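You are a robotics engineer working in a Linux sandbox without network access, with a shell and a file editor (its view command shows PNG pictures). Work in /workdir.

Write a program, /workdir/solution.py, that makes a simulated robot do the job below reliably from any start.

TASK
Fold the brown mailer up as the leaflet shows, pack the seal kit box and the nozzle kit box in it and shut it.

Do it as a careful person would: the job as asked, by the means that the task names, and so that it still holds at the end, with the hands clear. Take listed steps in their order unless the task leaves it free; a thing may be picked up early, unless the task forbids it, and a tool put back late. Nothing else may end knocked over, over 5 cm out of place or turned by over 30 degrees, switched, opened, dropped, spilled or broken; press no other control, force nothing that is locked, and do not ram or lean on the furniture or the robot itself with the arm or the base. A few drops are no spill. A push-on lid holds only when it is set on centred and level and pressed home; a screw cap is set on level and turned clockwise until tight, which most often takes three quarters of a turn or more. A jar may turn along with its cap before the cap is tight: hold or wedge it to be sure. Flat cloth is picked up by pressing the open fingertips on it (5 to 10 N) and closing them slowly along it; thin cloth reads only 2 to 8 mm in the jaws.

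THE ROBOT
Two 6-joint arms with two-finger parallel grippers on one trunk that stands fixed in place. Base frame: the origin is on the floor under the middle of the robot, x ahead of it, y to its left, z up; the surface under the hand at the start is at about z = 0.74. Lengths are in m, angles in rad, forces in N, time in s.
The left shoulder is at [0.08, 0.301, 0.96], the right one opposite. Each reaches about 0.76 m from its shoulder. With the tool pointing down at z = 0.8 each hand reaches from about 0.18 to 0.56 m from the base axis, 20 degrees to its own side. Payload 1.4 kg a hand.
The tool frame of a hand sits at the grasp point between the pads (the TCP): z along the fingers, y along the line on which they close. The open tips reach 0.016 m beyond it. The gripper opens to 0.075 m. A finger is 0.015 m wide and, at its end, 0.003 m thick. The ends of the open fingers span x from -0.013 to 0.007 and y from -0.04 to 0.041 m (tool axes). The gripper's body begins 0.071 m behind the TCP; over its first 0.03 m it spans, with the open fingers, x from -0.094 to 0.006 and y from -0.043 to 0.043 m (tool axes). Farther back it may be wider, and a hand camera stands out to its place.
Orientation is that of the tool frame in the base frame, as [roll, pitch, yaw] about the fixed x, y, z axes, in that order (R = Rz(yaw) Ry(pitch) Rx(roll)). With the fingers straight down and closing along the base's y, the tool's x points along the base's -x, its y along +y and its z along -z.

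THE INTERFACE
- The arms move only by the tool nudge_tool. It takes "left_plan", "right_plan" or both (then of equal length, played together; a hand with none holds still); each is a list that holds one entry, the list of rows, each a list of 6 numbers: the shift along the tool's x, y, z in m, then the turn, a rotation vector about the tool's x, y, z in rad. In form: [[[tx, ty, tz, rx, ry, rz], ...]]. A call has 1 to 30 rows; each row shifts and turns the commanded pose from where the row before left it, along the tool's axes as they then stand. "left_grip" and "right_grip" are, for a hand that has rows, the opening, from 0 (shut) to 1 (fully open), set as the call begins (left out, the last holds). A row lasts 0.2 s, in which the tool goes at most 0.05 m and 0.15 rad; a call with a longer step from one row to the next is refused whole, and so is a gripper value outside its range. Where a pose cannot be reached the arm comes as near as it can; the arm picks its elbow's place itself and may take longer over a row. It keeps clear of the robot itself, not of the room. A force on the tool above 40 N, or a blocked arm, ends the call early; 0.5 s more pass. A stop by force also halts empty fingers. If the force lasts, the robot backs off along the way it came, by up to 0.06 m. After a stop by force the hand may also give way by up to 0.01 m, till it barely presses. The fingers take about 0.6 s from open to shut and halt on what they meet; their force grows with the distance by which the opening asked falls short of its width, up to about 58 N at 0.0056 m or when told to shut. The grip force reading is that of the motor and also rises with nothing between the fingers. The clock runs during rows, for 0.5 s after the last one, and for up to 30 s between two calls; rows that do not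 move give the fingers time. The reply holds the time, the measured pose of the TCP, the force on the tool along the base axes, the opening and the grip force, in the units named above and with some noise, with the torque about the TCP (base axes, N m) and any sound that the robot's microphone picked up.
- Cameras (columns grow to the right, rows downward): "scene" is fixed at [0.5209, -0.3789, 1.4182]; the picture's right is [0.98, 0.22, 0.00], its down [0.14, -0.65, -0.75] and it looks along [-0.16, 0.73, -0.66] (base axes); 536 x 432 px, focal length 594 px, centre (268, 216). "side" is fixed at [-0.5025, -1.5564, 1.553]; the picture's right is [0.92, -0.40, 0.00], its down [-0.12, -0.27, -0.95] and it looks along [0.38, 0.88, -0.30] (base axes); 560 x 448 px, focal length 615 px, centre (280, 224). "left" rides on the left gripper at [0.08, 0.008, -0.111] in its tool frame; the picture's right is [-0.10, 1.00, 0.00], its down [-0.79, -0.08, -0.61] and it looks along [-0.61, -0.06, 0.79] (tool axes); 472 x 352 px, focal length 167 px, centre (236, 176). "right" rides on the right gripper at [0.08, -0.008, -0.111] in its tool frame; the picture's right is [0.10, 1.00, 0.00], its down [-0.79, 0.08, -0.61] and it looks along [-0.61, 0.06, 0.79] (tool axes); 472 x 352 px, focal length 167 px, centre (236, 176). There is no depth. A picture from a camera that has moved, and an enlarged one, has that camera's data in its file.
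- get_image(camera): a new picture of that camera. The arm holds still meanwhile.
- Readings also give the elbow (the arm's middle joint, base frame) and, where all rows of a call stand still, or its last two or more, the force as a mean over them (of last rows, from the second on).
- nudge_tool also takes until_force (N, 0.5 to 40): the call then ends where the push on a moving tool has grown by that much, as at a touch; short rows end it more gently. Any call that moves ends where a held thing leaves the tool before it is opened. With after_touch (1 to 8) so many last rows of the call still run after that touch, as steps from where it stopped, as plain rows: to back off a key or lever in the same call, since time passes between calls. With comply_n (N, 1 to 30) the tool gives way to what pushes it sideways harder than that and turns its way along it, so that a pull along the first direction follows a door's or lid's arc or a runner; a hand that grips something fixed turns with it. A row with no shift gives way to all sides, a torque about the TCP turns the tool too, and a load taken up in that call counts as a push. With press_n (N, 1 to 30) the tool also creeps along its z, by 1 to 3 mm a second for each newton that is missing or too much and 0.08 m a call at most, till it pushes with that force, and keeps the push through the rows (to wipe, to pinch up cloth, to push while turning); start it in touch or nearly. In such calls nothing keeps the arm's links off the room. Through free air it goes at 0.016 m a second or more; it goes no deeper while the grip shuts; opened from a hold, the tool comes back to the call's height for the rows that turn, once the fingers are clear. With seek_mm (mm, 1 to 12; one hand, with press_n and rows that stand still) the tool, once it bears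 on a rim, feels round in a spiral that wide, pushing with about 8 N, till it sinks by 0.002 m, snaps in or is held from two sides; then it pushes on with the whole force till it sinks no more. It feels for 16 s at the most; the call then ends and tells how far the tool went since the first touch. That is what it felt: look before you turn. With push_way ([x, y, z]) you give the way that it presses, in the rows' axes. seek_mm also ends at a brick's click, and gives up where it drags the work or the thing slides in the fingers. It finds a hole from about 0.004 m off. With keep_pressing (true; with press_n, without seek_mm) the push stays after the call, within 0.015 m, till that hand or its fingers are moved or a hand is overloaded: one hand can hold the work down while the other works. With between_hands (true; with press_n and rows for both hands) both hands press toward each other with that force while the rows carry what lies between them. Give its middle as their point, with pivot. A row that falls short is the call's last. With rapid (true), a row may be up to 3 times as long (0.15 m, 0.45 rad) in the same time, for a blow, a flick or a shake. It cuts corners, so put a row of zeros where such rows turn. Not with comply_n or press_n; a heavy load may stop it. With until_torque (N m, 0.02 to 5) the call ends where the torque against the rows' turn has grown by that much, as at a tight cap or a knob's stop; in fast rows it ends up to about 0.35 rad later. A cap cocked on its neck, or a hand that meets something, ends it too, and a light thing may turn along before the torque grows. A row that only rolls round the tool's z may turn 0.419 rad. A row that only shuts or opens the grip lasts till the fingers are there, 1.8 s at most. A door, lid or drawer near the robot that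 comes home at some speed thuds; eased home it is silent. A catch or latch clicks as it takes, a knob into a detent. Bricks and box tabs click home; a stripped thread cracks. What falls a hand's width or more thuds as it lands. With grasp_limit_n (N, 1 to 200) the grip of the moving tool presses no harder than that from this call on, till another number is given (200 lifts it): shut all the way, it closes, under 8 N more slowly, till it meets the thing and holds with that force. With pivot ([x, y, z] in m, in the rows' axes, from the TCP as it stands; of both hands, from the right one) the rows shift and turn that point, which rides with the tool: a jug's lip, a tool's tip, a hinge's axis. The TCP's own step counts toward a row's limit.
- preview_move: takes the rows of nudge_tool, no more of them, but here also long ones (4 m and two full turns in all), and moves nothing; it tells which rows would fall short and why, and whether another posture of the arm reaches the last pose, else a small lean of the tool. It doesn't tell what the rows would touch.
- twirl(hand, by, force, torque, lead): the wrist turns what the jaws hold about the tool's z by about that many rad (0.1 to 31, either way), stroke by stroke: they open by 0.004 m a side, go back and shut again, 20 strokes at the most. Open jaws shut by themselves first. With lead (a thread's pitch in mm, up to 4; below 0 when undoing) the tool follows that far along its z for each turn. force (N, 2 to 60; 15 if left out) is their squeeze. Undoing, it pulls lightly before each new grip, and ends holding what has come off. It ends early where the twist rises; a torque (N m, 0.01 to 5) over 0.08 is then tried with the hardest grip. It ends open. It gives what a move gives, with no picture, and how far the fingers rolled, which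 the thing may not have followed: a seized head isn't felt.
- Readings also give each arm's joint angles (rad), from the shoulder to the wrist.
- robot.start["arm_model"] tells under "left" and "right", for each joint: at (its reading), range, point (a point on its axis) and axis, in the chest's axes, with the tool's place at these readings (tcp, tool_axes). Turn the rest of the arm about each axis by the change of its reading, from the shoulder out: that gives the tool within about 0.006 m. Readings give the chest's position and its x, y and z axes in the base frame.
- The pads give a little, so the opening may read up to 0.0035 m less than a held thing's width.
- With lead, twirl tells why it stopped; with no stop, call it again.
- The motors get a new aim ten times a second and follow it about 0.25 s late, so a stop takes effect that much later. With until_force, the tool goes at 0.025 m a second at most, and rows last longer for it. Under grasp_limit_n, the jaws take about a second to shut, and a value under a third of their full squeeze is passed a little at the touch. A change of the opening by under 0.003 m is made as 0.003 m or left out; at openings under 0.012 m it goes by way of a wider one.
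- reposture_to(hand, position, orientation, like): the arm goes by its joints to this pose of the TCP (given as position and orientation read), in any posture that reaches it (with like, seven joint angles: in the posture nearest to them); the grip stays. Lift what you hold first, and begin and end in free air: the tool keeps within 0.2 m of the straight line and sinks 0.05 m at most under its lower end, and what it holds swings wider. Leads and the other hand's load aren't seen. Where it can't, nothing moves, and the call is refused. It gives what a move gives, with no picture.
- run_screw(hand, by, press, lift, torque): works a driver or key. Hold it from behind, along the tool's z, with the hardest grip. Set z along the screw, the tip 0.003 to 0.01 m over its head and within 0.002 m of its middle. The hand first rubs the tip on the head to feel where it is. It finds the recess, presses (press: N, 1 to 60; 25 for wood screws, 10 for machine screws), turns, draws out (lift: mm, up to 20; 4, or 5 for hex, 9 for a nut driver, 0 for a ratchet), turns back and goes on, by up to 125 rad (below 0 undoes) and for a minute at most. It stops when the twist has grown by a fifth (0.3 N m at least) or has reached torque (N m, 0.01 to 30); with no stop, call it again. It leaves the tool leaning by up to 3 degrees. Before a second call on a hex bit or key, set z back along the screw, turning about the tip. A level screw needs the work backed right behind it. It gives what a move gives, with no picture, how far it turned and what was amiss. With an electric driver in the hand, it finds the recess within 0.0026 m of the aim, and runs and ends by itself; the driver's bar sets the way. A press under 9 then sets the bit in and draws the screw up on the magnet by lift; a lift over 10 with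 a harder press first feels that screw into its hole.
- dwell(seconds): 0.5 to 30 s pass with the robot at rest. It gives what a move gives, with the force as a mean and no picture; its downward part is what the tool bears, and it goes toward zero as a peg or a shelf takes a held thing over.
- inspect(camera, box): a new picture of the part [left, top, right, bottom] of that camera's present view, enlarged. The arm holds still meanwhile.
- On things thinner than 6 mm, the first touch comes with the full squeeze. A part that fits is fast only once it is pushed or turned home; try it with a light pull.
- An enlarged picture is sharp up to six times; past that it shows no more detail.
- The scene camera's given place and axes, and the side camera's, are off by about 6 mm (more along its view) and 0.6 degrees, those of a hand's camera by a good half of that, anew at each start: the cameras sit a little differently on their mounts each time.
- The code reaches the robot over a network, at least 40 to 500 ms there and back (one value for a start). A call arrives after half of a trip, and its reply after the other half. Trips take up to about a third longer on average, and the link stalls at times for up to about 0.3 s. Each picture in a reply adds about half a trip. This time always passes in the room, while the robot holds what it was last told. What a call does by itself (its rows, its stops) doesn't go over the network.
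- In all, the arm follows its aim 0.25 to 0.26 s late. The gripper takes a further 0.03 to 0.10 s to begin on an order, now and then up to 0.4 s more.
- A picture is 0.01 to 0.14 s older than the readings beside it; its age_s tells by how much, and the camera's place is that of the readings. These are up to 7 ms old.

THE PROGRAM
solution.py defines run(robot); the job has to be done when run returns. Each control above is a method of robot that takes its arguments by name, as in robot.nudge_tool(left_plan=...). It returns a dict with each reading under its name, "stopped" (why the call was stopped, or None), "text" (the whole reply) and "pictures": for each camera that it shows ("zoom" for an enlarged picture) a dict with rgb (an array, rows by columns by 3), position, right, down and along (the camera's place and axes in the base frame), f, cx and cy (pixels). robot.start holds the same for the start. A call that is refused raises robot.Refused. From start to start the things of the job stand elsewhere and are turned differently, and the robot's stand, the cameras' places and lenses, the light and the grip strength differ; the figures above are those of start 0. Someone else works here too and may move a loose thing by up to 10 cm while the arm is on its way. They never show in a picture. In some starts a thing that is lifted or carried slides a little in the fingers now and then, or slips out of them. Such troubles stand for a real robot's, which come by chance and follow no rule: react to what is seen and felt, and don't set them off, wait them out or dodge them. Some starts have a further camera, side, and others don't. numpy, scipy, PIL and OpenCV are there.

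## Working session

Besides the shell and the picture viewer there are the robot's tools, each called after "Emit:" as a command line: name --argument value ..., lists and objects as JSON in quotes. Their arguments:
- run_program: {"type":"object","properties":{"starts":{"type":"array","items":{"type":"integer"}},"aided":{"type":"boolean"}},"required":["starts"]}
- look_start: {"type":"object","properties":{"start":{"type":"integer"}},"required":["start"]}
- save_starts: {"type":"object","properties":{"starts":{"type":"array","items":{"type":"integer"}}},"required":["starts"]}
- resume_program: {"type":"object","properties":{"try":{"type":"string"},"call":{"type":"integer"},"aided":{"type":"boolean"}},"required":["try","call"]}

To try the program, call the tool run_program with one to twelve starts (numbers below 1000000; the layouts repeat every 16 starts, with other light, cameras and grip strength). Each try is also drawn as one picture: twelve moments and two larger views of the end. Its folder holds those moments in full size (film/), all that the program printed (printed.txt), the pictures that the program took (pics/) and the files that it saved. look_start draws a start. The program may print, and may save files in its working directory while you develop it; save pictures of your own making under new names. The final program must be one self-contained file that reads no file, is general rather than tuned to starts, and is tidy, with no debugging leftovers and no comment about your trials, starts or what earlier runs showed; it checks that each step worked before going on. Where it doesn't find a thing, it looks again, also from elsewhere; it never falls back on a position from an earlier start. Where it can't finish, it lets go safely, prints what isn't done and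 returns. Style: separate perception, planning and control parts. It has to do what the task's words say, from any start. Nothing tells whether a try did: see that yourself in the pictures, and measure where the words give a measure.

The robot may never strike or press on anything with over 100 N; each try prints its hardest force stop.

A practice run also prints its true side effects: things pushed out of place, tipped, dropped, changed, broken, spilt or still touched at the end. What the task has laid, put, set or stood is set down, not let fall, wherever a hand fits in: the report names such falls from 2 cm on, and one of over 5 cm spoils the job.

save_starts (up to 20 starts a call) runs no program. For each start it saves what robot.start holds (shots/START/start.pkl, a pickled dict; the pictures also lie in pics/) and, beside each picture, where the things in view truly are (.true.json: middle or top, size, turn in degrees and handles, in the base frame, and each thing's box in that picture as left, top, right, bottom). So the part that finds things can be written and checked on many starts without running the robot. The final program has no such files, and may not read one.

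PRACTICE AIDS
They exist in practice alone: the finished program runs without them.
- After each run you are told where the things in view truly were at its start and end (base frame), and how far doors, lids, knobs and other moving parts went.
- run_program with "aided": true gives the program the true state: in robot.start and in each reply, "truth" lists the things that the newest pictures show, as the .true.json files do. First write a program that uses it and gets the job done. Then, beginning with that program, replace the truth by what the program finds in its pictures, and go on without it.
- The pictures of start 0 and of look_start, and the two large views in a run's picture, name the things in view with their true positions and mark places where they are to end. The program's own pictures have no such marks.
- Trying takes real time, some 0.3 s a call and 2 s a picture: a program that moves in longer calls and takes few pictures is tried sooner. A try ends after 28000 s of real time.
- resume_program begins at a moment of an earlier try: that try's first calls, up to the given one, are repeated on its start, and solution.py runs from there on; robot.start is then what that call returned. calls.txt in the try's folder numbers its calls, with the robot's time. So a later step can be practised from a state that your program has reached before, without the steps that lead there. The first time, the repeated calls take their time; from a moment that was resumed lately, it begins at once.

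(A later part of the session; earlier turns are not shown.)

```bash
cd /workdir && cat p/f_plan.py
```

```text
# ======================================================================================
# Planning: what is where, and clear ways for the arms
# ======================================================================================

class Ground:
    """A map of the table's plane: where the table is, and how high whatever stands round the work place may be."""
    CELL = 10
    CELLS = map_cells(CELL)

    def __init__(self, heights, table):
        self.heights, self.table = heights, table
        self.tops = np.full(heights.shape, -1000.0)
        for cells, drop in ((1, 0), (2, 15), (3, 40)):
            spread = cv2.dilate(heights, cv2.getStructuringElement(cv2.MORPH_ELLIPSE, (2 * cells + 1,) * 2))
            self.tops = np.maximum(self.tops, np.where(spread > 0, TABLE_Z + spread - drop, -1000))

    @classmethod
    def within(cls, points, margin=0.0):
        """The cells within the hull of these points."""
        sides = ConvexHull(points[:, :2]).equations
        return (cls.CELLS @ sides[:, :2].T + sides[:, 2] <= margin).all(-1)

    @classmethod
    def around(cls, seen, bare, ceilings):
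        """Only the bare table and the gap between it and the robot are free. The broader a thing, the higher it may be."""
        regions, _ = ndimage.label(bare)
        bare = regions == np.bincount(regions[bare]).argmax()
        table = cls.within(cls.CELLS[bare & seen], -cls.CELL)
        gap = cls.within(np.vstack([cls.CELLS[bare], block((-200, -560), (TRUNK_FRONT + 60, 560))])) & ~table
        gap &= ndimage.binary_propagation(cls.CELLS[..., 0] < TRUNK_FRONT, mask=gap & ~bare) | bare
        depth = ndimage.distance_transform_edt(~(bare | gap)) * cls.CELL
        return cls(np.where(depth > 0, np.clip(3.5 * (depth - cls.CELL), 30, ceilings), 0), table | bare & seen)

    @lru_cache(8)
    def with_blocks(self, blocks):
        """The map with these things on it, each given by its corners."""
        heights = self.heights
        for corners in map(np.array, blocks):
            heights = np.maximum(heights, self.within(corners) * (corners[:, 2].max() - TABLE_Z))
        return Ground(heights, self.table)

    @cached_property
    def room(self):
        """How far each cell is from the nearest thing."""
        return (ndimage.distance_transform_edt(self.heights == 0) - ndimage.distance_transform_edt(self.heights > 0) - .5) * self.CELL

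    @cached_property
    def support(self):
        """How far each cell is within the table's edge."""
        return (ndimage.distance_transform_edt(self.table) - ndimage.distance_transform_edt(~self.table)) * self.CELL

    def at(self, values, points):
        cells = np.rint((points[..., :2] - self.CELLS[0, 0]) / self.CELL).astype(int)
        return values.ravel()[np.ravel_multi_index((cells[..., 0], cells[..., 1]), values.shape, "clip")]

    def clearance(self, points):
        return (points[..., 2] - self.at(self.tops, points)).min(-1)


def blocks(*things):
    """Things, each given by points on it, as a key for the map that has them on it."""
    return tuple(tuple(map(tuple, points[ConvexHull(points).vertices].round())) for points in things)


@dataclass
class Scene:
    """The mailer's pose and crease angles, the kit boxes that are not yet in it, and the bare surroundings."""
    mailer: np.ndarray
    angles: dict
    bare: Ground
    kits: list = field(default_factory=list)
    failures: list = field(default_factory=list)        # hands, each with a pose from which the present step has failed

    @property
    def ground(self):
        return self.bare.with_blocks(blocks(*(kit.outline for kit in self.kits)))

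    def points(self):
        return apply(self.mailer, card_points(self.angles))

    def without(self, kit):
        return replace(self, kits=[other for other in self.kits if other is not kit])


def carry_length(a, b):
    """One measure for how far apart two poses are."""
    distance, angle = apart(a, b)
    return np.hypot(distance, 3 * angle)


def above_trunk(points):
    return np.maximum(points[..., 0] - TRUNK_FRONT, points[..., 2] - TRUNK_TOP).min(-1) - 20


def room_clearance(parts, ground, wary=0):
    """Room left between an arm and the table, the things on it and the robot's own trunk, columns and mast."""
    fingers, palm, wrist, forearm = parts_points(parts[:2]), *(parts_points([part]) for part in parts[2:])
    every, hand = np.concatenate([fingers, palm, wrist, forearm], -2), np.concatenate([fingers, palm], -2)
    return np.min([above_trunk(every) - wary,
                   np.hypot(hand[..., 0] - SHOULDER["left"][0], np.abs(hand[..., 1]) - SHOULDER["left"][1]).min(-1) - 95,
                   np.hypot(every[..., 0], every[..., 1]).min(-1) - 70,
                   every[..., fingers.shape[-2]:, 2].min(-1) - TABLE_Z - 4, ground.clearance(every)], 0)


def arm_gap(parts, other, touching=True):
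    """Room left between an arm and the points of the other one, beyond what the robot insists on and, if asked, between the hands."""
    hand, told_hand, arm = other
    gaps = [parts_distance(parts[3:], told_hand) - 32, parts_distance(parts[:3], arm) - 32, parts_distance(parts[3:], arm) - 50]
    return np.min(gaps + ([parts_distance(parts[:2], hand) - 12, parts_distance(parts[2:3], hand) - 22] if touching else []), 0)


class Router:
    """Finds ways through free air for one arm while everything else stands still."""
    ROOM = 12

    def __init__(self, hand, opening, scene, other_arm, load=None, wary=0):
        """`wary` is the further room to leave to the robot's own body and other arm."""
        self.hand, self.opening, self.ground, self.other_arm = hand, opening, scene.ground, other_arm
        self.card, self.load, self.wary = scene.points(), load, wary
        self.random = np.random.default_rng(wary)

    def clearance(self, q, stride=3):
        parts = arm_parts(self.hand, q, self.opening)
        room = [parts_distance(parts, self.card[::stride]) - BOARD / 2, room_clearance(parts, self.ground, self.wary) + 8,
                arm_gap(parts, self.other_arm) + 8 - self.wary, place_of(parts[2][1])[..., 2] - TABLE_Z,
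                np.where(joint_margin(q) > .05, np.inf, -100)]
        if self.load:
            solid, grip = self.load
            places = parts[2][1] @ grip
            points = apply(places, solid.points)
            room += [solid.distance(places, self.card[::stride]), self.ground.clearance(points),
                     points[..., 2].min(-1) - TABLE_Z]
        return np.min(room, 0)

    def way_out(self, q, bends=2):
        """Corner points of the way from a tight place into free air that keeps the most room, in few straight pieces."""
        tool, steps = forward(self.hand, q), np.arange(0, 160, 6.0)
        here = self.clearance(q[None], 1)[0]
        if here > self.ROOM + 3:
            return [q]
        ways = vec(*[(0, 0, -1)] + [way for way in itertools.product((0, 1, -1), (0, 1, -1), (-3, -1.2, -.3)) if any(way[:2])])
        ways = np.vstack([unit(ways) @ tool[:3, :3].T, Z])
        paths = solve(self.hand, pose(ways[:, None] * steps[:, None]) @ tool)
        room = np.array([self.clearance(path, 1) for path in paths])
        least = np.minimum.accumulate(np.c_[room[:, 1], room[:, 1:]], 1)
        score = np.minimum(least - here, 2) - .004 * steps - .1 * np.linalg.norm(ways - ways[0], axis=1)[:, None]
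        usable = least > min(here - 1.5, 3)
        done = usable & (room > self.ROOM + 3)
        if done.any():
            return [q, paths.reshape(-1, 6)[np.where(done, score, -np.inf).argmax()]]
        usable[:, :2] = False
        if not bends or not usable.any():
            raise Trouble(f"the {self.hand} hand has no clear way in or out")
        return [q] + self.way_out(paths.reshape(-1, 6)[np.where(usable, score + room + .05 * steps, -np.inf).argmax()], bends - 1)

    @staticmethod
    def line(a, b):
        return np.linspace(a, b, int(np.abs((b - a) * (5, 5, 4, 3, 2.5, 1.2)).sum() * 6) + 2)

    def free(self, a, b):
        return self.clearance(self.line(a, b)).min() > self.ROOM

    def connect(self, start, goal):
        """Corner points of a way between two postures, found by growing a tree from each."""
        if self.free(start, goal):
            return [start, goal]
        trees = [[(start, None)], [(goal, None)]]
        for attempt in range(1200):
            aim = start + self.random.random() * (goal - start) + self.random.normal(0, .25 + attempt / 1500, 6)
            ends = []
            for tree in trees[::1 if attempt % 2 else -1]:
                near = min(tree, key=lambda node: np.abs(node[0] - aim).sum())
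                line = self.line(near[0], aim)
                reached = np.argmin(np.r_[self.clearance(line)[1:] > self.ROOM, False])
                if not reached:
                    break
                tree.append((line[reached], near))
                ends.append(line[reached])
                aim = ends[0]
            if len(ends) == 2 and np.allclose(*ends):
                return self.shorten(self.branch(trees[0][-1])[::-1] + self.branch(trees[1][-1])[1:])
        raise Trouble(f"the {self.hand} arm has no clear way")

    @staticmethod
    def branch(node):
        return [node[0]] + (Router.branch(node[1]) if node[1] else [])

    def shorten(self, corners):
        for _ in range(3):
            points = [p for a, b in zip(corners, corners[1:]) for p in np.linspace(a, b, 3, endpoint=False)] + corners[-1:]
            corners, at = points[:1], 0
            while at < len(points) - 1:
                at = next((k for k in range(len(points) - 1, at + 1, -1) if self.free(points[at], points[k])), at + 1)
                corners.append(points[at])
        return corners

    def route(self, start, goal):
        """Hand poses for the way through free air, and for the way in to the goal."""
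        leave, arrive = self.way_out(start), self.way_out(goal)[::-1]
        corners = self.connect(leave[-1], arrive[0])
        through = leave + [q for a, b in zip(corners, corners[1:]) for q in self.line(a, b)[1:]]
        return forward(self.hand, np.array(through)), forward(self.hand, np.array(arrive))


# ======================================================================================
# Planning: choosing among ways to make a stroke
# ======================================================================================

@dataclass
class Strokes:
    """Candidates for one stroke of a hand, in the mailer's frame. Axis 0 counts candidates, axis 1 stations.

    `states` are the crease angles at each station. The fingertips may touch the panels in `touched`,
    and the whole fingers those in `held`. `press` is the most that the hand pushes down.
    """
    tools: np.ndarray
    openings: np.ndarray
    states: list
    cost: np.ndarray
    touched: tuple = ()
    held: tuple = ()
    notes: dict = field(default_factory=dict)
    press: float = 0

    def __post_init__(self):
        self.openings = np.broadcast_to(self.openings, self.tools.shape[:2]).astype(float)
        self.cost = np.broadcast_to(self.cost, len(self.tools)).astype(float)

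    def __len__(self):
        return len(self.tools)

    def __getitem__(self, which):
        return replace(self, tools=self.tools[which], openings=self.openings[which], cost=self.cost[which],
                       notes={name: values[which] for name, values in self.notes.items()})

    def keep(self, room, least, enough, weight):
        """Drops the candidates with too little room and charges the others for what they lack."""
        return replace(self, cost=self.cost + weight * (1 - np.minimum(room / enough, 1)) ** 2)[room >= least]

    def __add__(self, other):
        def both(a, b):
            return np.concatenate([a, b])
        return replace(self, tools=both(self.tools, other.tools), openings=both(self.openings, other.openings),
                       cost=both(self.cost, other.cost), notes={name: both(self.notes[name], other.notes[name]) for name in self.notes})

    def best(self, count):
        return self[np.argsort(self.cost)[:count]]

    def thinned(self, count):
        """So many of the candidates: most of the cheap ones and fewer of the dear."""
        if len(self) <= count:
            return self
        shuffled = np.random.default_rng(0).permutation(len(self))
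        share = np.linspace(0, 1, count) ** 2
        return self[shuffled[np.argsort(self.cost[shuffled], kind="stable")][np.arange(count) + (share * (len(self) - count)).astype(int)]]


def clear_of_card(strokes, slack=0):
    """The candidates whose hand touches the card only where it should, or elsewhere bends it by `slack` at the most."""
    room = np.full(len(strokes), np.inf)
    for station in np.argsort(-np.abs(np.arange(len(strokes.states)) - len(strokes.states) / 2)):
        alive = np.flatnonzero(room + slack >= 1)
        state = strokes.states[station]
        others = [name for name in PANELS if name not in strokes.touched + strokes.held]
        apart_from, touched, everything = card_points(state, others), card_points(state, strokes.touched), card_points(state)[::3]
        for some in np.array_split(alive, len(alive) // 200 + 1) if len(alive) else ():
            tools = strokes.tools[some, station]
            fingers = finger_parts(tools, strokes.openings[some, station])
            tips = cKDTree(np.vstack([place_of(places) for _, places in fingers]))
            near = np.vstack([apart_from[tips.query(apart_from, distance_upper_bound=125)[0] < 125],
                              touched[tips.query(touched)[0] > 18]])
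            room[some] = np.min([room[some], parts_distance(fingers, near) - BOARD / 2,
                                 (PALM.distance(tools, everything) - BOARD / 2) * .6 - 1], 0)
    return strokes.keep(room + slack, 1, 8, 3)


def mostly_clear_of_card(strokes):
    """The candidates that are clear of the card; where there are hardly any, also those that brush it."""
    for slack in (0, 3, 6, 10):
        clear = clear_of_card(strokes, slack)
        if len(clear) >= 6:
            break
    return clear


def within_reach(strokes, hand, mailer):
    margin = joint_margin(solve(hand, mailer @ strokes.tools)).min(1)
    return strokes.keep(margin, .08, .3, 1.5)


def pressing_parts(hand, q, opening, press):
    """The arm as it is told to go, so as to push down with this force."""
    return arm_parts(hand, command_for(hand, q, -press * Z), opening)


def clear_of_room(strokes, hand, scene):
    q = solve(hand, scene.mailer @ strokes.tools)
    room = room_clearance(arm_parts(hand, q, strokes.openings), scene.ground)
    if strokes.press:
        room = np.minimum(room, above_trunk(parts_points(pressing_parts(hand, q, strokes.openings, strokes.press))) + 6)
    return strokes.keep(room.min(1), 0, 15, 1.5)


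def arm_clear_of_card(strokes, hand, scene):
    room = np.full(len(strokes), np.inf)
    for station, state in enumerate(strokes.states):
        parts = arm_parts(hand, solve(hand, scene.mailer @ strokes.tools[:, station]), 0.0)
        room = np.minimum(room, parts_distance(parts[3:], apply(scene.mailer, card_points(state)[::7])))
    return strokes.keep(room, 8, 20, 1)


def feasible(strokes, hand, scene):
    """The candidates that this arm can make, cheapest first."""
    for tool in (tool for failed, tool in scene.failures if failed == hand):
        strokes = replace(strokes, cost=strokes.cost + 1.2 * np.exp(-(carry_length(tool, scene.mailer @ strokes.tools[:, 0]) / 50) ** 2))
    strokes = clear_of_room(within_reach(strokes, hand, scene.mailer).thinned(300), hand, scene)
    return arm_clear_of_card(strokes, hand, scene).best(300)


def rough_cost(strokes, hand, places, ground):
    """A quick guess at what the cheapest candidate costs with the mailer at each of these places."""
    strokes, costs = strokes.thinned(70), []
    stations = np.unique(np.linspace(0, len(strokes.states) - 1, 5).round().astype(int))
    marks = vec((-94, -43, -87), (-94, 43, -87), (102, 0, -120), (-44, 0, -211), (-75, 0, -260))
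    for some in np.array_split(places, len(places) // 200 + 1):
        tools = some[:, None, None] @ strokes.tools[:, stations]
        margin, points = joint_margin(solve(hand, tools)).min(-1), apply(tools, marks)
        room = np.minimum(ground.clearance(points), above_trunk(points)).min(-1)
        cost = strokes.cost + 1.5 * (1 - np.minimum(margin / .3, 1)) ** 2
        costs.append(np.where((margin > .1) & (room > 5), cost, np.inf).min(1, initial=np.inf))
    return np.concatenate(costs)


def swept_points(strokes, hand, mailer, until=None):
    """Points on the arm through the stations of the first candidate."""
    q, openings = solve(hand, mailer @ strokes.tools[0, :until]), strokes.openings[0, :until]
    return arm_points(arm_parts(hand, q, openings), strokes.press and pressing_parts(hand, q[-1], openings[-1], strokes.press))


def clear_of_arm(strokes, hand, mailer, other_arm):
    q, openings = solve(hand, mailer @ strokes.tools[:, 0]), strokes.openings[:, 0]
    gap = np.minimum(arm_gap(arm_parts(hand, q, openings), other_arm), arm_gap(pressing_parts(hand, q, openings, strokes.press), other_arm, False))
    return strokes.keep(gap, 0, 20, 1.5)


@dataclass
class Choice:
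    """The hand and the candidate for a step, and the candidate with which the other hand holds the card."""
    hand: str
    stroke: Strokes
    hold: Strokes = None

    @property
    def cost(self):
        return self.stroke.cost[0] + (self.hold.cost[0] if self.hold else 0)

    @property
    def notes(self):
        return {name: values[0] for name, values in self.stroke.notes.items()}


def cheapest(choices):
    return min((choice for choice in choices if choice.stroke), key=lambda choice: choice.cost, default=None)


@dataclass
class Step:
    """One step of the job, planned for the shape that the mailer has at `angles`.

    Each kind of step gives its candidates (`strokes`), the angles that it should leave (`outcome`),
    and whether the scene shows that it is `done`.
    """
    angles: dict = field(default=None, kw_only=True)
    HELD_UNTIL = None       # the station from which on the other hand need not hold the card
    PRESS, PINNED = 0, 18   # the forces with which the hand that makes the step, and the other, press the card down
    SHOWS = True            # whether pictures can tell that the step is still to be made

    def holds(self, states):
        """Candidates for the other hand, if it has to hold the card meanwhile."""
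        return None

    def outcome(self):
        return {}

    @cached_property
    def options(self):
        strokes = self.strokes()
        holds = self.holds(strokes.states)
        return mostly_clear_of_card(replace(strokes.thinned(6000), press=self.PRESS)), holds and mostly_clear_of_card(replace(holds, press=self.PINNED))

    def rate(self, places, scene):
        """A quick guess at the step's cost with the mailer at each of these places."""
        (strokes, holds), costs = self.options, [np.full(len(places), np.inf)]
        for hand in HANDS if strokes else ():
            cost = rough_cost(strokes, hand, places, scene.ground)
            if holds:
                crossing = MIRROR[hand] * (places[:, 1, :3] @ place_of(strokes.tools).reshape(-1, 3).mean(0))
                cost += np.maximum(crossing - 30, 0) / 20
                alive = np.isfinite(cost)
                cost[alive] += rough_cost(holds.thinned(25), OTHER[hand], places[alive], scene.ground).clip(max=3)
            costs.append(cost)
        return np.min(costs, 0)

    def choose(self, scene):
        """The cheapest way to make the step, if there is one."""
        (strokes, holds), choices = self.options, []
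        for hand in HANDS:
            options = feasible(strokes, hand, scene)
            if holds is None or not options:
                choices += [Choice(hand, options[:1])] if options else []
                continue
            holders = feasible(holds, OTHER[hand], scene).thinned(120)
            for number in np.unique(np.geomspace(1, len(options), 12).astype(int) - 1) if holders else ():
                option = options[number:number + 1]
                if all(option.cost[0] + holders.cost[0] < choice.cost for choice in choices):
                    swept = swept_points(option, hand, scene.mailer, self.HELD_UNTIL)
                    hold = clear_of_arm(holders, OTHER[hand], scene.mailer, swept).best(1)
                    choices += [Choice(hand, option, hold)] if hold else []
        return cheapest(choices)


# ======================================================================================
# Planning: where to look from
# ======================================================================================

def in_sight(cameras, points, opening=0):
    """The share of these points that a hand's camera sees past its own fingers."""
    local = apply(inverse(cameras), points)
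    across, down = np.moveaxis(local[..., :2] / np.maximum(local[..., 2:], 1), -1, 0)
    lowest = np.select([np.abs(across) > .95, np.abs(across) < opening / 280], [.6, .35], -.14)
    return ((np.abs(across) < 1.3) & (down > -1) & (down < lowest)).mean(-1)


def free_poses(hand, low, high, most_lean, count):
    """Hand poses of all sorts within a box that the arm reaches easily."""
    random, (axes, _) = np.random.default_rng(0), attitudes(most_lean)
    tools = pose(random.uniform(low, high, (count, 3)), random.choice(axes, count))
    return tools[joint_margin(solve(hand, tools)) > .16]


def survey_poses(hand, mount, router, blank, count):
    """Poses, as unlike each other as can be, from which a hand's camera sees much of the flat blank."""
    outline = apply(blank, OUTLINES[1:].reshape(-1, 3)[::3])
    middle = (outline.mean(0) * 2 + (380, 0, TABLE_Z)) / 3
    tools = free_poses(hand, (250, middle[1] - 230, TABLE_Z + 75), middle + (170, 230, 190), 50, 12000)
    tools = tools[np.argsort(-in_sight(tools @ mount, outline) + np.linalg.norm(place_of(tools) - middle, axis=1) / 1500)[:len(tools) // 5]]
    tools = tools[router.clearance(solve(hand, tools)) > 23]
    if len(tools) < count:
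        raise Trouble(f"the {hand} hand cannot look at the blank")
    q, chosen = solve(hand, tools) * (2.5, 1.5, 1.2, 1.2, 1.2, .7), [0]
    while len(chosen) < count:
        chosen.append(np.linalg.norm(q[:, None] - q[chosen], axis=-1).min(1).argmax())
    return tools[sorted(chosen, key=lambda number: q[number, 5])]


def lookout(hand, mount, router, target, watcher):
    """A pose at its own side from which a hand's camera sees these points without hiding them from the watcher."""
    side, middle = -MIRROR[hand], (target.min(0) + target.max(0)) / 2
    tools = free_poses(hand, (210, middle[1] + side * 440 - 110, TABLE_Z + 110), (480, middle[1] + side * 440 + 110, TABLE_Z + 240), 40, 12000)
    eyes = place_of(tools @ mount) - middle
    cost = (6 * (1 - in_sight(tools @ mount, target[::len(target) // 30 + 1])) + ((np.linalg.norm(eyes, axis=1) - 480) / 120) ** 2 +
            ((np.degrees(np.arcsin(unit(eyes)[:, 2])) - 36) / 14) ** 2 + 2 * (1 + tools[:, 2, 2]) + (solve(hand, tools)[:, 5] / 2) ** 2)
    tools, cost = tools[np.argsort(cost)[:250]], np.sort(cost)[:250]
    q, target = solve(hand, tools), target[::len(target) // 60 + 1]
    sight_lines = np.linspace(target, target + 520 * unit(watcher - target), 14).reshape(-1, 3)
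    cost += np.where(router.clearance(q) > 23, 0, np.inf) + 4 * (parts_distance(arm_parts(hand, q, FULL_OPENING), sight_lines) < 12)
    if not np.isfinite(cost).any():
        raise Trouble(f"the {hand} arm has no place to wait")
    return tools[cost.argmin()]
```

```bash
cd /workdir && sed -n 1,360p p/g_strokes.py
```

```text
# ======================================================================================
# Planning: holding and moving the mailer
# ======================================================================================

UPRIGHT = 95        # a wall is stood up a little past the vertical


@lru_cache
def attitudes(most_lean=60):
    """Hand orientations all round, leaning up to so far from straight down, with their leans."""
    rows = [(lean, toward, roll) for lean in np.arange(0, most_lean + 1, 10.0)
            for toward in np.linspace(0, 360, max(1, round(28 * sin(lean))), endpoint=False) for roll in range(0, 360, 15)]
    lean, toward, roll = np.array(rows).T
    return turn(heading(toward + 90), lean) @ turn(Z, roll) @ TOOL_DOWN, lean


def pins(spots, states, most_lean=40):
    """Ways to press on something with the shut fingertips. Each spot is a point, with a cost for pressing there."""
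    axes, lean = (values[::2] for values in attitudes(most_lean))
    spot, which = (values.astype(int) for values in grid(range(len(spots)), range(len(axes))))
    spots, axes = vec(*spots)[spot], axes[which]
    corner = -np.clip(axes[:, 2, :3] * 8, -1, 1) * (TIP_HALF_WIDTH, TIP_THICKNESS, 0)
    tools = pose(spots[:, :3], axes) @ pose(-corner)
    return Strokes(np.repeat(tools[:, None], len(states), 1), 0, states, spots[:, 3] + (lean[which] / 45) ** 2,
                   touched=("floor",) + tuple(f"{side} {name}" for side in SIDES for name in ("outer", "top", "inner")), notes={"at": corner})


def edge_grasps(notes, y, outward):
    """Hand poses that take a panel of the flat blank by its faces, over an edge that runs along x."""
    across = np.multiply.outer(notes["flip"], X)
    inward = np.broadcast_to(-outward * Y, across.shape)
    axes = np.stack([across, np.cross(inward, across), inward], -1)
    return pose(np.multiply.outer(notes["x"], X) + (0, y, BOARD / 2), axes) @ turn(Y, notes["pitch"])


def wall_pinches(states):
    """Ways to hold the mailer still by its front wall."""
    notes = dict(zip(("x", "flip", "pitch"), grid((-58, -45, -28, 28, 45, 58), (1, -1), range(-45, 46, 15))))
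    tools = panel_poses({"front": 90})["front"] @ edge_grasps(notes, 24 - LID_Y, -1)
    return Strokes(np.repeat(tools[:, None], len(states), 1), 22, states, (notes["pitch"] / 45) ** 2, held=("front",))


@dataclass
class Lead(Step):
    """One hand takes the mailer by its raised front wall and leads it through places, given in its present frame."""
    places: np.ndarray
    name = "moving the mailer"

    def states(self):
        return [{**self.angles, "place": place} for place in self.places]

    def strokes(self):
        notes = dict(zip(("x", "flip", "pitch"), grid((-50, -28, 28, 50), (1, -1), (-30, -15, 0, 15, 30))))
        states = [{**state, "front": np.clip(state["front"], 80, 90)} for state in self.states()]
        states = [self.angles] * 2 + states + [{**states[-1], "front": 90 if "front" in locked(self.angles) else UPRIGHT}] * 2
        tools = np.stack([panel_poses(state)["front"] @ edge_grasps(notes, 24 - LID_Y, -1) for state in states], 1)
        tools[:, [0, -1]] = tools[:, [0, -1]] @ pose(-40 * Z)
        return Strokes(tools, 26, states, (notes["pitch"] / 35) ** 2 + (notes["x"] / 100) ** 2, held=("front",), notes=notes)

    def outcome(self):
        return {"front": 87}


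class Shove(Lead):
    """While no wall stands, the fingertips press on the floor panel and slide the blank along without turning it."""

    def strokes(self):
        states = self.states()
        states = states[:1] + states + states[-1:]
        strokes = pins([(x, 35, BOARD, abs(x) / 100) for x in (0, -50, 50)], states)
        strokes.tools = np.array([state["place"] for state in states]) @ strokes.tools
        strokes.tools[:, [0, -1]] = pose(20 * Z) @ strokes.tools[:, [0, -1]]
        return strokes

    def outcome(self):
        return {}


@dataclass
class Rock(Lead):
    """The mailer is tipped onto one side, which bends that side's crease against the table, so a finger fits under it."""
    side: str
    places: np.ndarray = field(init=False)
    TILTS = np.array([0, 1, 2, 3, 4, 3, 2, 1, 0]) * 13.5

    def __post_init__(self):
        edge = vec(SIDES[self.side] * OUTER_X, 0, 0)
        self.name = f"raising the {self.side} side wall"
        self.places = pose(edge + np.outer(np.minimum(self.TILTS / 5, 3), Z)) @ turn(Y, SIDES[self.side] * self.TILTS) @ pose(-edge)

    def states(self):
        return [{**state, self.side + " outer": max(tilt, state[self.side + " outer"])} for state, tilt in zip(super().states(), self.TILTS)]

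    def outcome(self):
        return {"front": 87, self.side + " outer": 15}

    def done(self, scene):
        return scene.angles[self.side + " outer"] > 8


# ======================================================================================
# Planning: the strokes that fold the card
# ======================================================================================

def sprung_back(bend):
    """The angle at which a crease comes to rest after being held at this one."""
    return .65 * max(bend - 12, 0)


@dataclass
class Roll(Step):
    """One hand raises a flap: a finger pins the card behind the crease while the other carries the edge round.

    The hand leans over and back several times, and takes the edge higher up on its finger each time.
    """
    flap: str
    length: float           # from the crease to the edge that is pushed
    spots: tuple            # places along the crease
    END, PRESS = 140, 22

    @property
    def name(self):
        return f"raising the {self.flap} flap"

    @property
    def rest(self):
        return max(self.angles[self.flap], 0)

    def raised(self, angle):
        return replace(self, angles={**self.angles, self.flap: angle})

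    @property
    def behind(self):
        """How far behind the crease the card is pinned."""
        return min(FULL_OPENING - 4.5 - self.length * cos(max(self.rest - 12, 0)), 20)

    def carried(self, lean):
        """The angle to which the flap is carried if its edge does not slide on the finger."""
        return min(self.END, lean + np.degrees(np.arcsin(min(1, sin(self.rest) + self.behind / self.length * sin(lean)))))

    def opening(self, lean, angle):
        return max(self.behind * cos(lean) + self.length * cos(angle - lean), BOARD)

    def tool(self, notes, lean, opening, height=0.0):
        """The hand's pose, and the point of it that pins the card."""
        panel = PANELS[self.flap]
        spot, flip, pitch = (np.asarray(notes[name]) for name in ("spot", "flip", "pitch"))
        across = np.multiply.outer(flip, panel.axis)
        upright = pose(axes=np.stack([across, np.cross(-Z, across), np.broadcast_to(-Z, across.shape)], -1))
        pin = np.stack([TIP_HALF_WIDTH * np.sign(pitch), -np.sign(upright[..., :3, 1] @ panel.out) * opening / 2, 0 * flip], -1)
        on_card = panel.pivot - self.behind * panel.out + np.multiply.outer(spot, np.abs(panel.axis)) + (BOARD / 2 + height) * Z
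        return pose(on_card) @ turn(panel.axis, lean) @ upright @ turn(Y, -pitch) @ pose(-pin), pin

    def leaning(self, lean):
        notes = dict(zip(("spot", "flip", "pitch", "lean"), grid(self.spots, (1, -1), np.arange(-40, 46, 5), [lean])))
        rest, end = sprung_back(self.END), lean + 88
        last = self.raised(rest / 2)
        stations = [(self, 0, FULL_OPENING, 30, self.rest), (self, -3, FULL_OPENING, 0, self.rest),
                    (self, lean, self.opening(lean, lean), 0, lean), (last, 0, FULL_OPENING, 0, last.rest),
                    (last, lean, last.opening(lean, end), 0, end), (last, lean / 2, FULL_OPENING, 5, rest)]
        return Strokes(np.stack([station[0].tool(notes, *station[1:4])[0] for station in stations], 1),
                       [station[2] for station in stations], [self.raised(station[4]).angles for station in stations],
                       (notes["pitch"] / 35) ** 2 + (52 - lean) / 7, held=(PANELS[self.flap].parent, self.flap), notes=notes, press=self.PRESS)

    @cached_property
    def options(self):
        return clear_of_card(self.leaning(51)) + clear_of_card(self.leaning(45)) + clear_of_card(self.leaning(39)), None

    def outcome(self):
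        return {self.flap: sprung_back(self.END)}

    def done(self, scene):
        return max(scene.angles[self.flap], scene.angles["back"] if self.flap == "tuck" else 0) > 58


@dataclass
class Hoist(Step):
    """One hand takes the raised tuck flap, draws the lid and the back wall up by it and bows the wall over."""
    name = "raising the back wall"
    DEPTH = 30
    FARTHEST = 8            # the station at which the crease is left to set

    def stations(self, lean):
        """Angles of back wall, lid and tuck flap, and the force across the lid."""
        way = [(self.angles["back"], 0, lean, 0), (15, 6, lean, 1), (35, 7, lean, 1.2), (55, 7, lean, 1.3), (75, 7, lean / 2, 1.4),
               (95, 6, 0, 1.6), (114, 5, 5, 1.8), (130, 5, 15, 1.9), (146, 5, 28, 2), (115, 2, 12, .8), (88, 0, 0, 0)]
        return [(back, lid, 90 + lean - back - lid, force) for back, lid, lean, force in way]

    def state(self, station):
        return {**self.angles, **dict(zip(("back", "lid", "tuck"), station))}

    def tool(self, notes, station):
        return panel_poses(self.state(station))["tuck"] @ edge_grasps(notes, TUCK_END - self.DEPTH, 1)

    @staticmethod
    def force(station):
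        return apply(turn(X, station[0] + station[1]), (0, .5, station[3]))

    def leaning(self, lean):
        notes = dict(zip(("x", "flip", "pitch"), grid((-30, 0, 30), (1, -1), (-30, -15, 0, 15, 30))))
        notes["lean"] = np.full(len(notes["x"]), float(lean))
        stations = self.stations(lean)
        stations = stations[:1] + stations + stations[-1:]
        tools = np.stack([self.tool(notes, station) for station in stations], 1)
        tools[:, [0, -1]] = tools[:, [0, -1]] @ pose(-(self.DEPTH + 10) * Z)
        return Strokes(tools, [56, 56] + [BOARD] * (len(stations) - 3) + [30], [self.state(station) for station in stations],
                       (notes["pitch"] / 30) ** 2 + (notes["x"] / 40) ** 2 + (lean / 30) ** 2, held=("tuck",), notes=notes)

    def strokes(self):
        return self.leaning(0) + self.leaning(12) + self.leaning(-10)

    def holds(self, states):
        return pins([(s * x, y, BOARD, (x - 130) / 20 - y / 100) for s in (1, -1) for x in (130, 138) for y in (-32, -18)], states[6:10])

    def outcome(self):
        return {"back": 82, "lid": 0, "tuck": 0}

    def done(self, scene):
        return scene.angles["back"] > 58


def crease_moment(flap, angle, rest):
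    """What it takes to hold a crease at this angle, in N mm."""
    panel = PANELS[flap]
    length = np.ptp(panel.outline[np.abs((panel.outline - panel.hinge) @ panel.outward) < 2] @ panel.axis[:2])
    return .022 * length * max(0, angle - max(rest, sprung_back(angle)))


def shank(pad, back):
    """Points along the edges of the lower part of the fingers; pad and back scale a finger's thickness along y."""
    return np.vstack([along_edges([(x0, y * TIP_THICKNESS, 0), (x1, y * 7.5, -31), (x2, y * 16, -63)], 3.5, False)
                      for x0, x1, x2 in ((6.3, 6.3, 6.3), (-6, -31, -63)) for y in (pad, back)])


def from_behind(flap, place, axes, spot, points, gap=0.0):
    """Poses with these axes at which the points just touch the outer face of a panel, their origin behind `spot`."""
    axes = pose(axes=inverse(place) @ axes)
    points = points @ axes[..., :3, :3].swapaxes(-1, -2)
    depth = np.where(PANELS[flap].covers(points[..., :2] + spot[..., None, :]), points[..., 2], 0).max(-1)
    return place @ pose(np.concatenate([spot, -(depth + gap)[..., None]], -1), axes)


@dataclass
class Sweep(Step):
    """The shut fingers push a flap round its crease from behind while the other hand holds the card down.

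    Each kind of flap has its `spots`, the points of the flat blank at which the fingertips may push.
    """
    flap: str
    END, BEYOND, PRESS = 140, 10, 0         # the bend that is planned for, how far past it the hand aims, the last push

    @property
    def name(self):
        return f"folding the {self.flap}"

    @property
    def side(self):
        return SIDES[self.flap.split()[0]]

    def state(self, angle):
        return {**self.angles, self.flap: angle}

    def axes(self, notes, angle):
        crease = panel_poses(self.angles)[self.flap][:3, :3] @ PANELS[self.flap].axis
        return turn(crease, notes["follow"] * (angle - self.angles[self.flap])) @ notes["axes"]

    def tool(self, notes, angle, gap=0.0):
        return from_behind(self.flap, panel_poses(self.state(angle))[self.flap], self.axes(notes, angle), notes["spot"], shank(1, -1), gap)

    def normal(self, angle):
        return panel_poses(self.state(angle))[self.flap][:3, 2]

    def force(self, notes, angle):
        panel = PANELS[self.flap]
        lever = (notes["spot"] - panel.hinge) @ panel.outward
        return crease_moment(self.flap, angle, self.angles[self.flap]) / lever * self.normal(angle)

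    def strokes(self):
        (axes, _), spots = attitudes(), vec(*self.spots())
        which, spot, follow = grid(range(len(axes)), range(len(spots)), (0, .2, .4, .6))
        notes = {"axes": axes[which.astype(int)], "spot": spots[spot.astype(int)], "follow": follow}
        stations = [(self.angles[self.flap], 8)] + [(angle, 0) for angle in np.linspace(self.angles[self.flap], self.END, 5)]
        tips_lead = np.all([self.axes(notes, angle)[:, :3, 2] @ self.normal(angle) > sin(np.interp(angle, (0, 110), (-25, 12)))
                            for angle, _ in stations], 0)
        notes = {name: values[tips_lead] for name, values in notes.items()}
        tools = np.stack([self.tool(notes, *station) for station in stations], 1)
        return Strokes(tools, 0, [self.state(angle) for angle, _ in stations],
                       (1 + tools[:, :, 2, 2]).mean(1) + .2 * spot[tips_lead] + .5 * notes["follow"], held=(self.flap,), notes=notes)

    def outcome(self):
        return {self.flap: 88}

    def done(self, scene):
        return scene.angles[self.flap] > 76


class Crease(Sweep):
    """The front or back wall is pressed far over, so that it will stay upright."""
    END, BEYOND, PRESS, SHOWS = 148, 0, 18, False

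    @property
    def name(self):
        return f"creasing the {self.flap} wall"

    def spots(self):
        return [(x, 104 * PANELS[self.flap].outward[1]) for x in (60, -60, 25, -25)]

    def holds(self, states):
        return pins([(x, y, BOARD, 0) for x in (-140, -130, 130, 140) for y in (-32, -18, 0, 18, 32)], states[1::2])


class Ear(Sweep):
    PINNED = 14

    def spots(self):
        return [(122 * self.side, y * PANELS[PANELS[self.flap].parent].outward[1]) for y in (63, 70)]

    def holds(self, states):
        return pins([(-self.side * x, y, BOARD, x / 200) for x in (35, 55, 70) for y in (-20, -5, 10)], states[1::2])


class Wing(Sweep):
    BEYOND, PINNED = 16, 8

    def spots(self):
        return [(119 * self.side, 156), (122 * self.side, 166)]

    def holds(self, states):
        return wall_pinches(states[1::2])

    def done(self, scene):
        return scene.angles[self.flap] > 82


@dataclass
class Stand(Step):
    """One hand stands the back wall upright by one of its ears."""
    name = "standing the back wall upright"
    SHOWS = False

    def by_ear(self, side):
        notes = dict(zip(("x", "flip", "pitch"), grid(SIDES[side] * vec(112, 119), (1, -1), range(-60, 61, 5))))
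        states = [self.angles] * 2 + [{**self.angles, "back": angle} for angle in ((self.angles["back"] + UPRIGHT) / 2, UPRIGHT, UPRIGHT)]
        tools = np.stack([panel_poses(state)[side + " back ear"] @ edge_grasps(notes, 91, 1) for state in states], 1)
        tools[:, [0, -1]] = tools[:, [0, -1]] @ pose(-32 * Z)
        return Strokes(tools, (24, 24, BOARD, BOARD, 24), states, (1 + tools[:, :, 2, 2]).mean(1),
                       held=tuple(name for name in PANELS if "ear" in name), notes=notes)

    def strokes(self):
        return self.by_ear("left") + self.by_ear("right")

    def outcome(self):
        return {"back": 87}

    def done(self, scene):
        return scene.angles["back"] > 83


@dataclass
class Wrap(Step):
```

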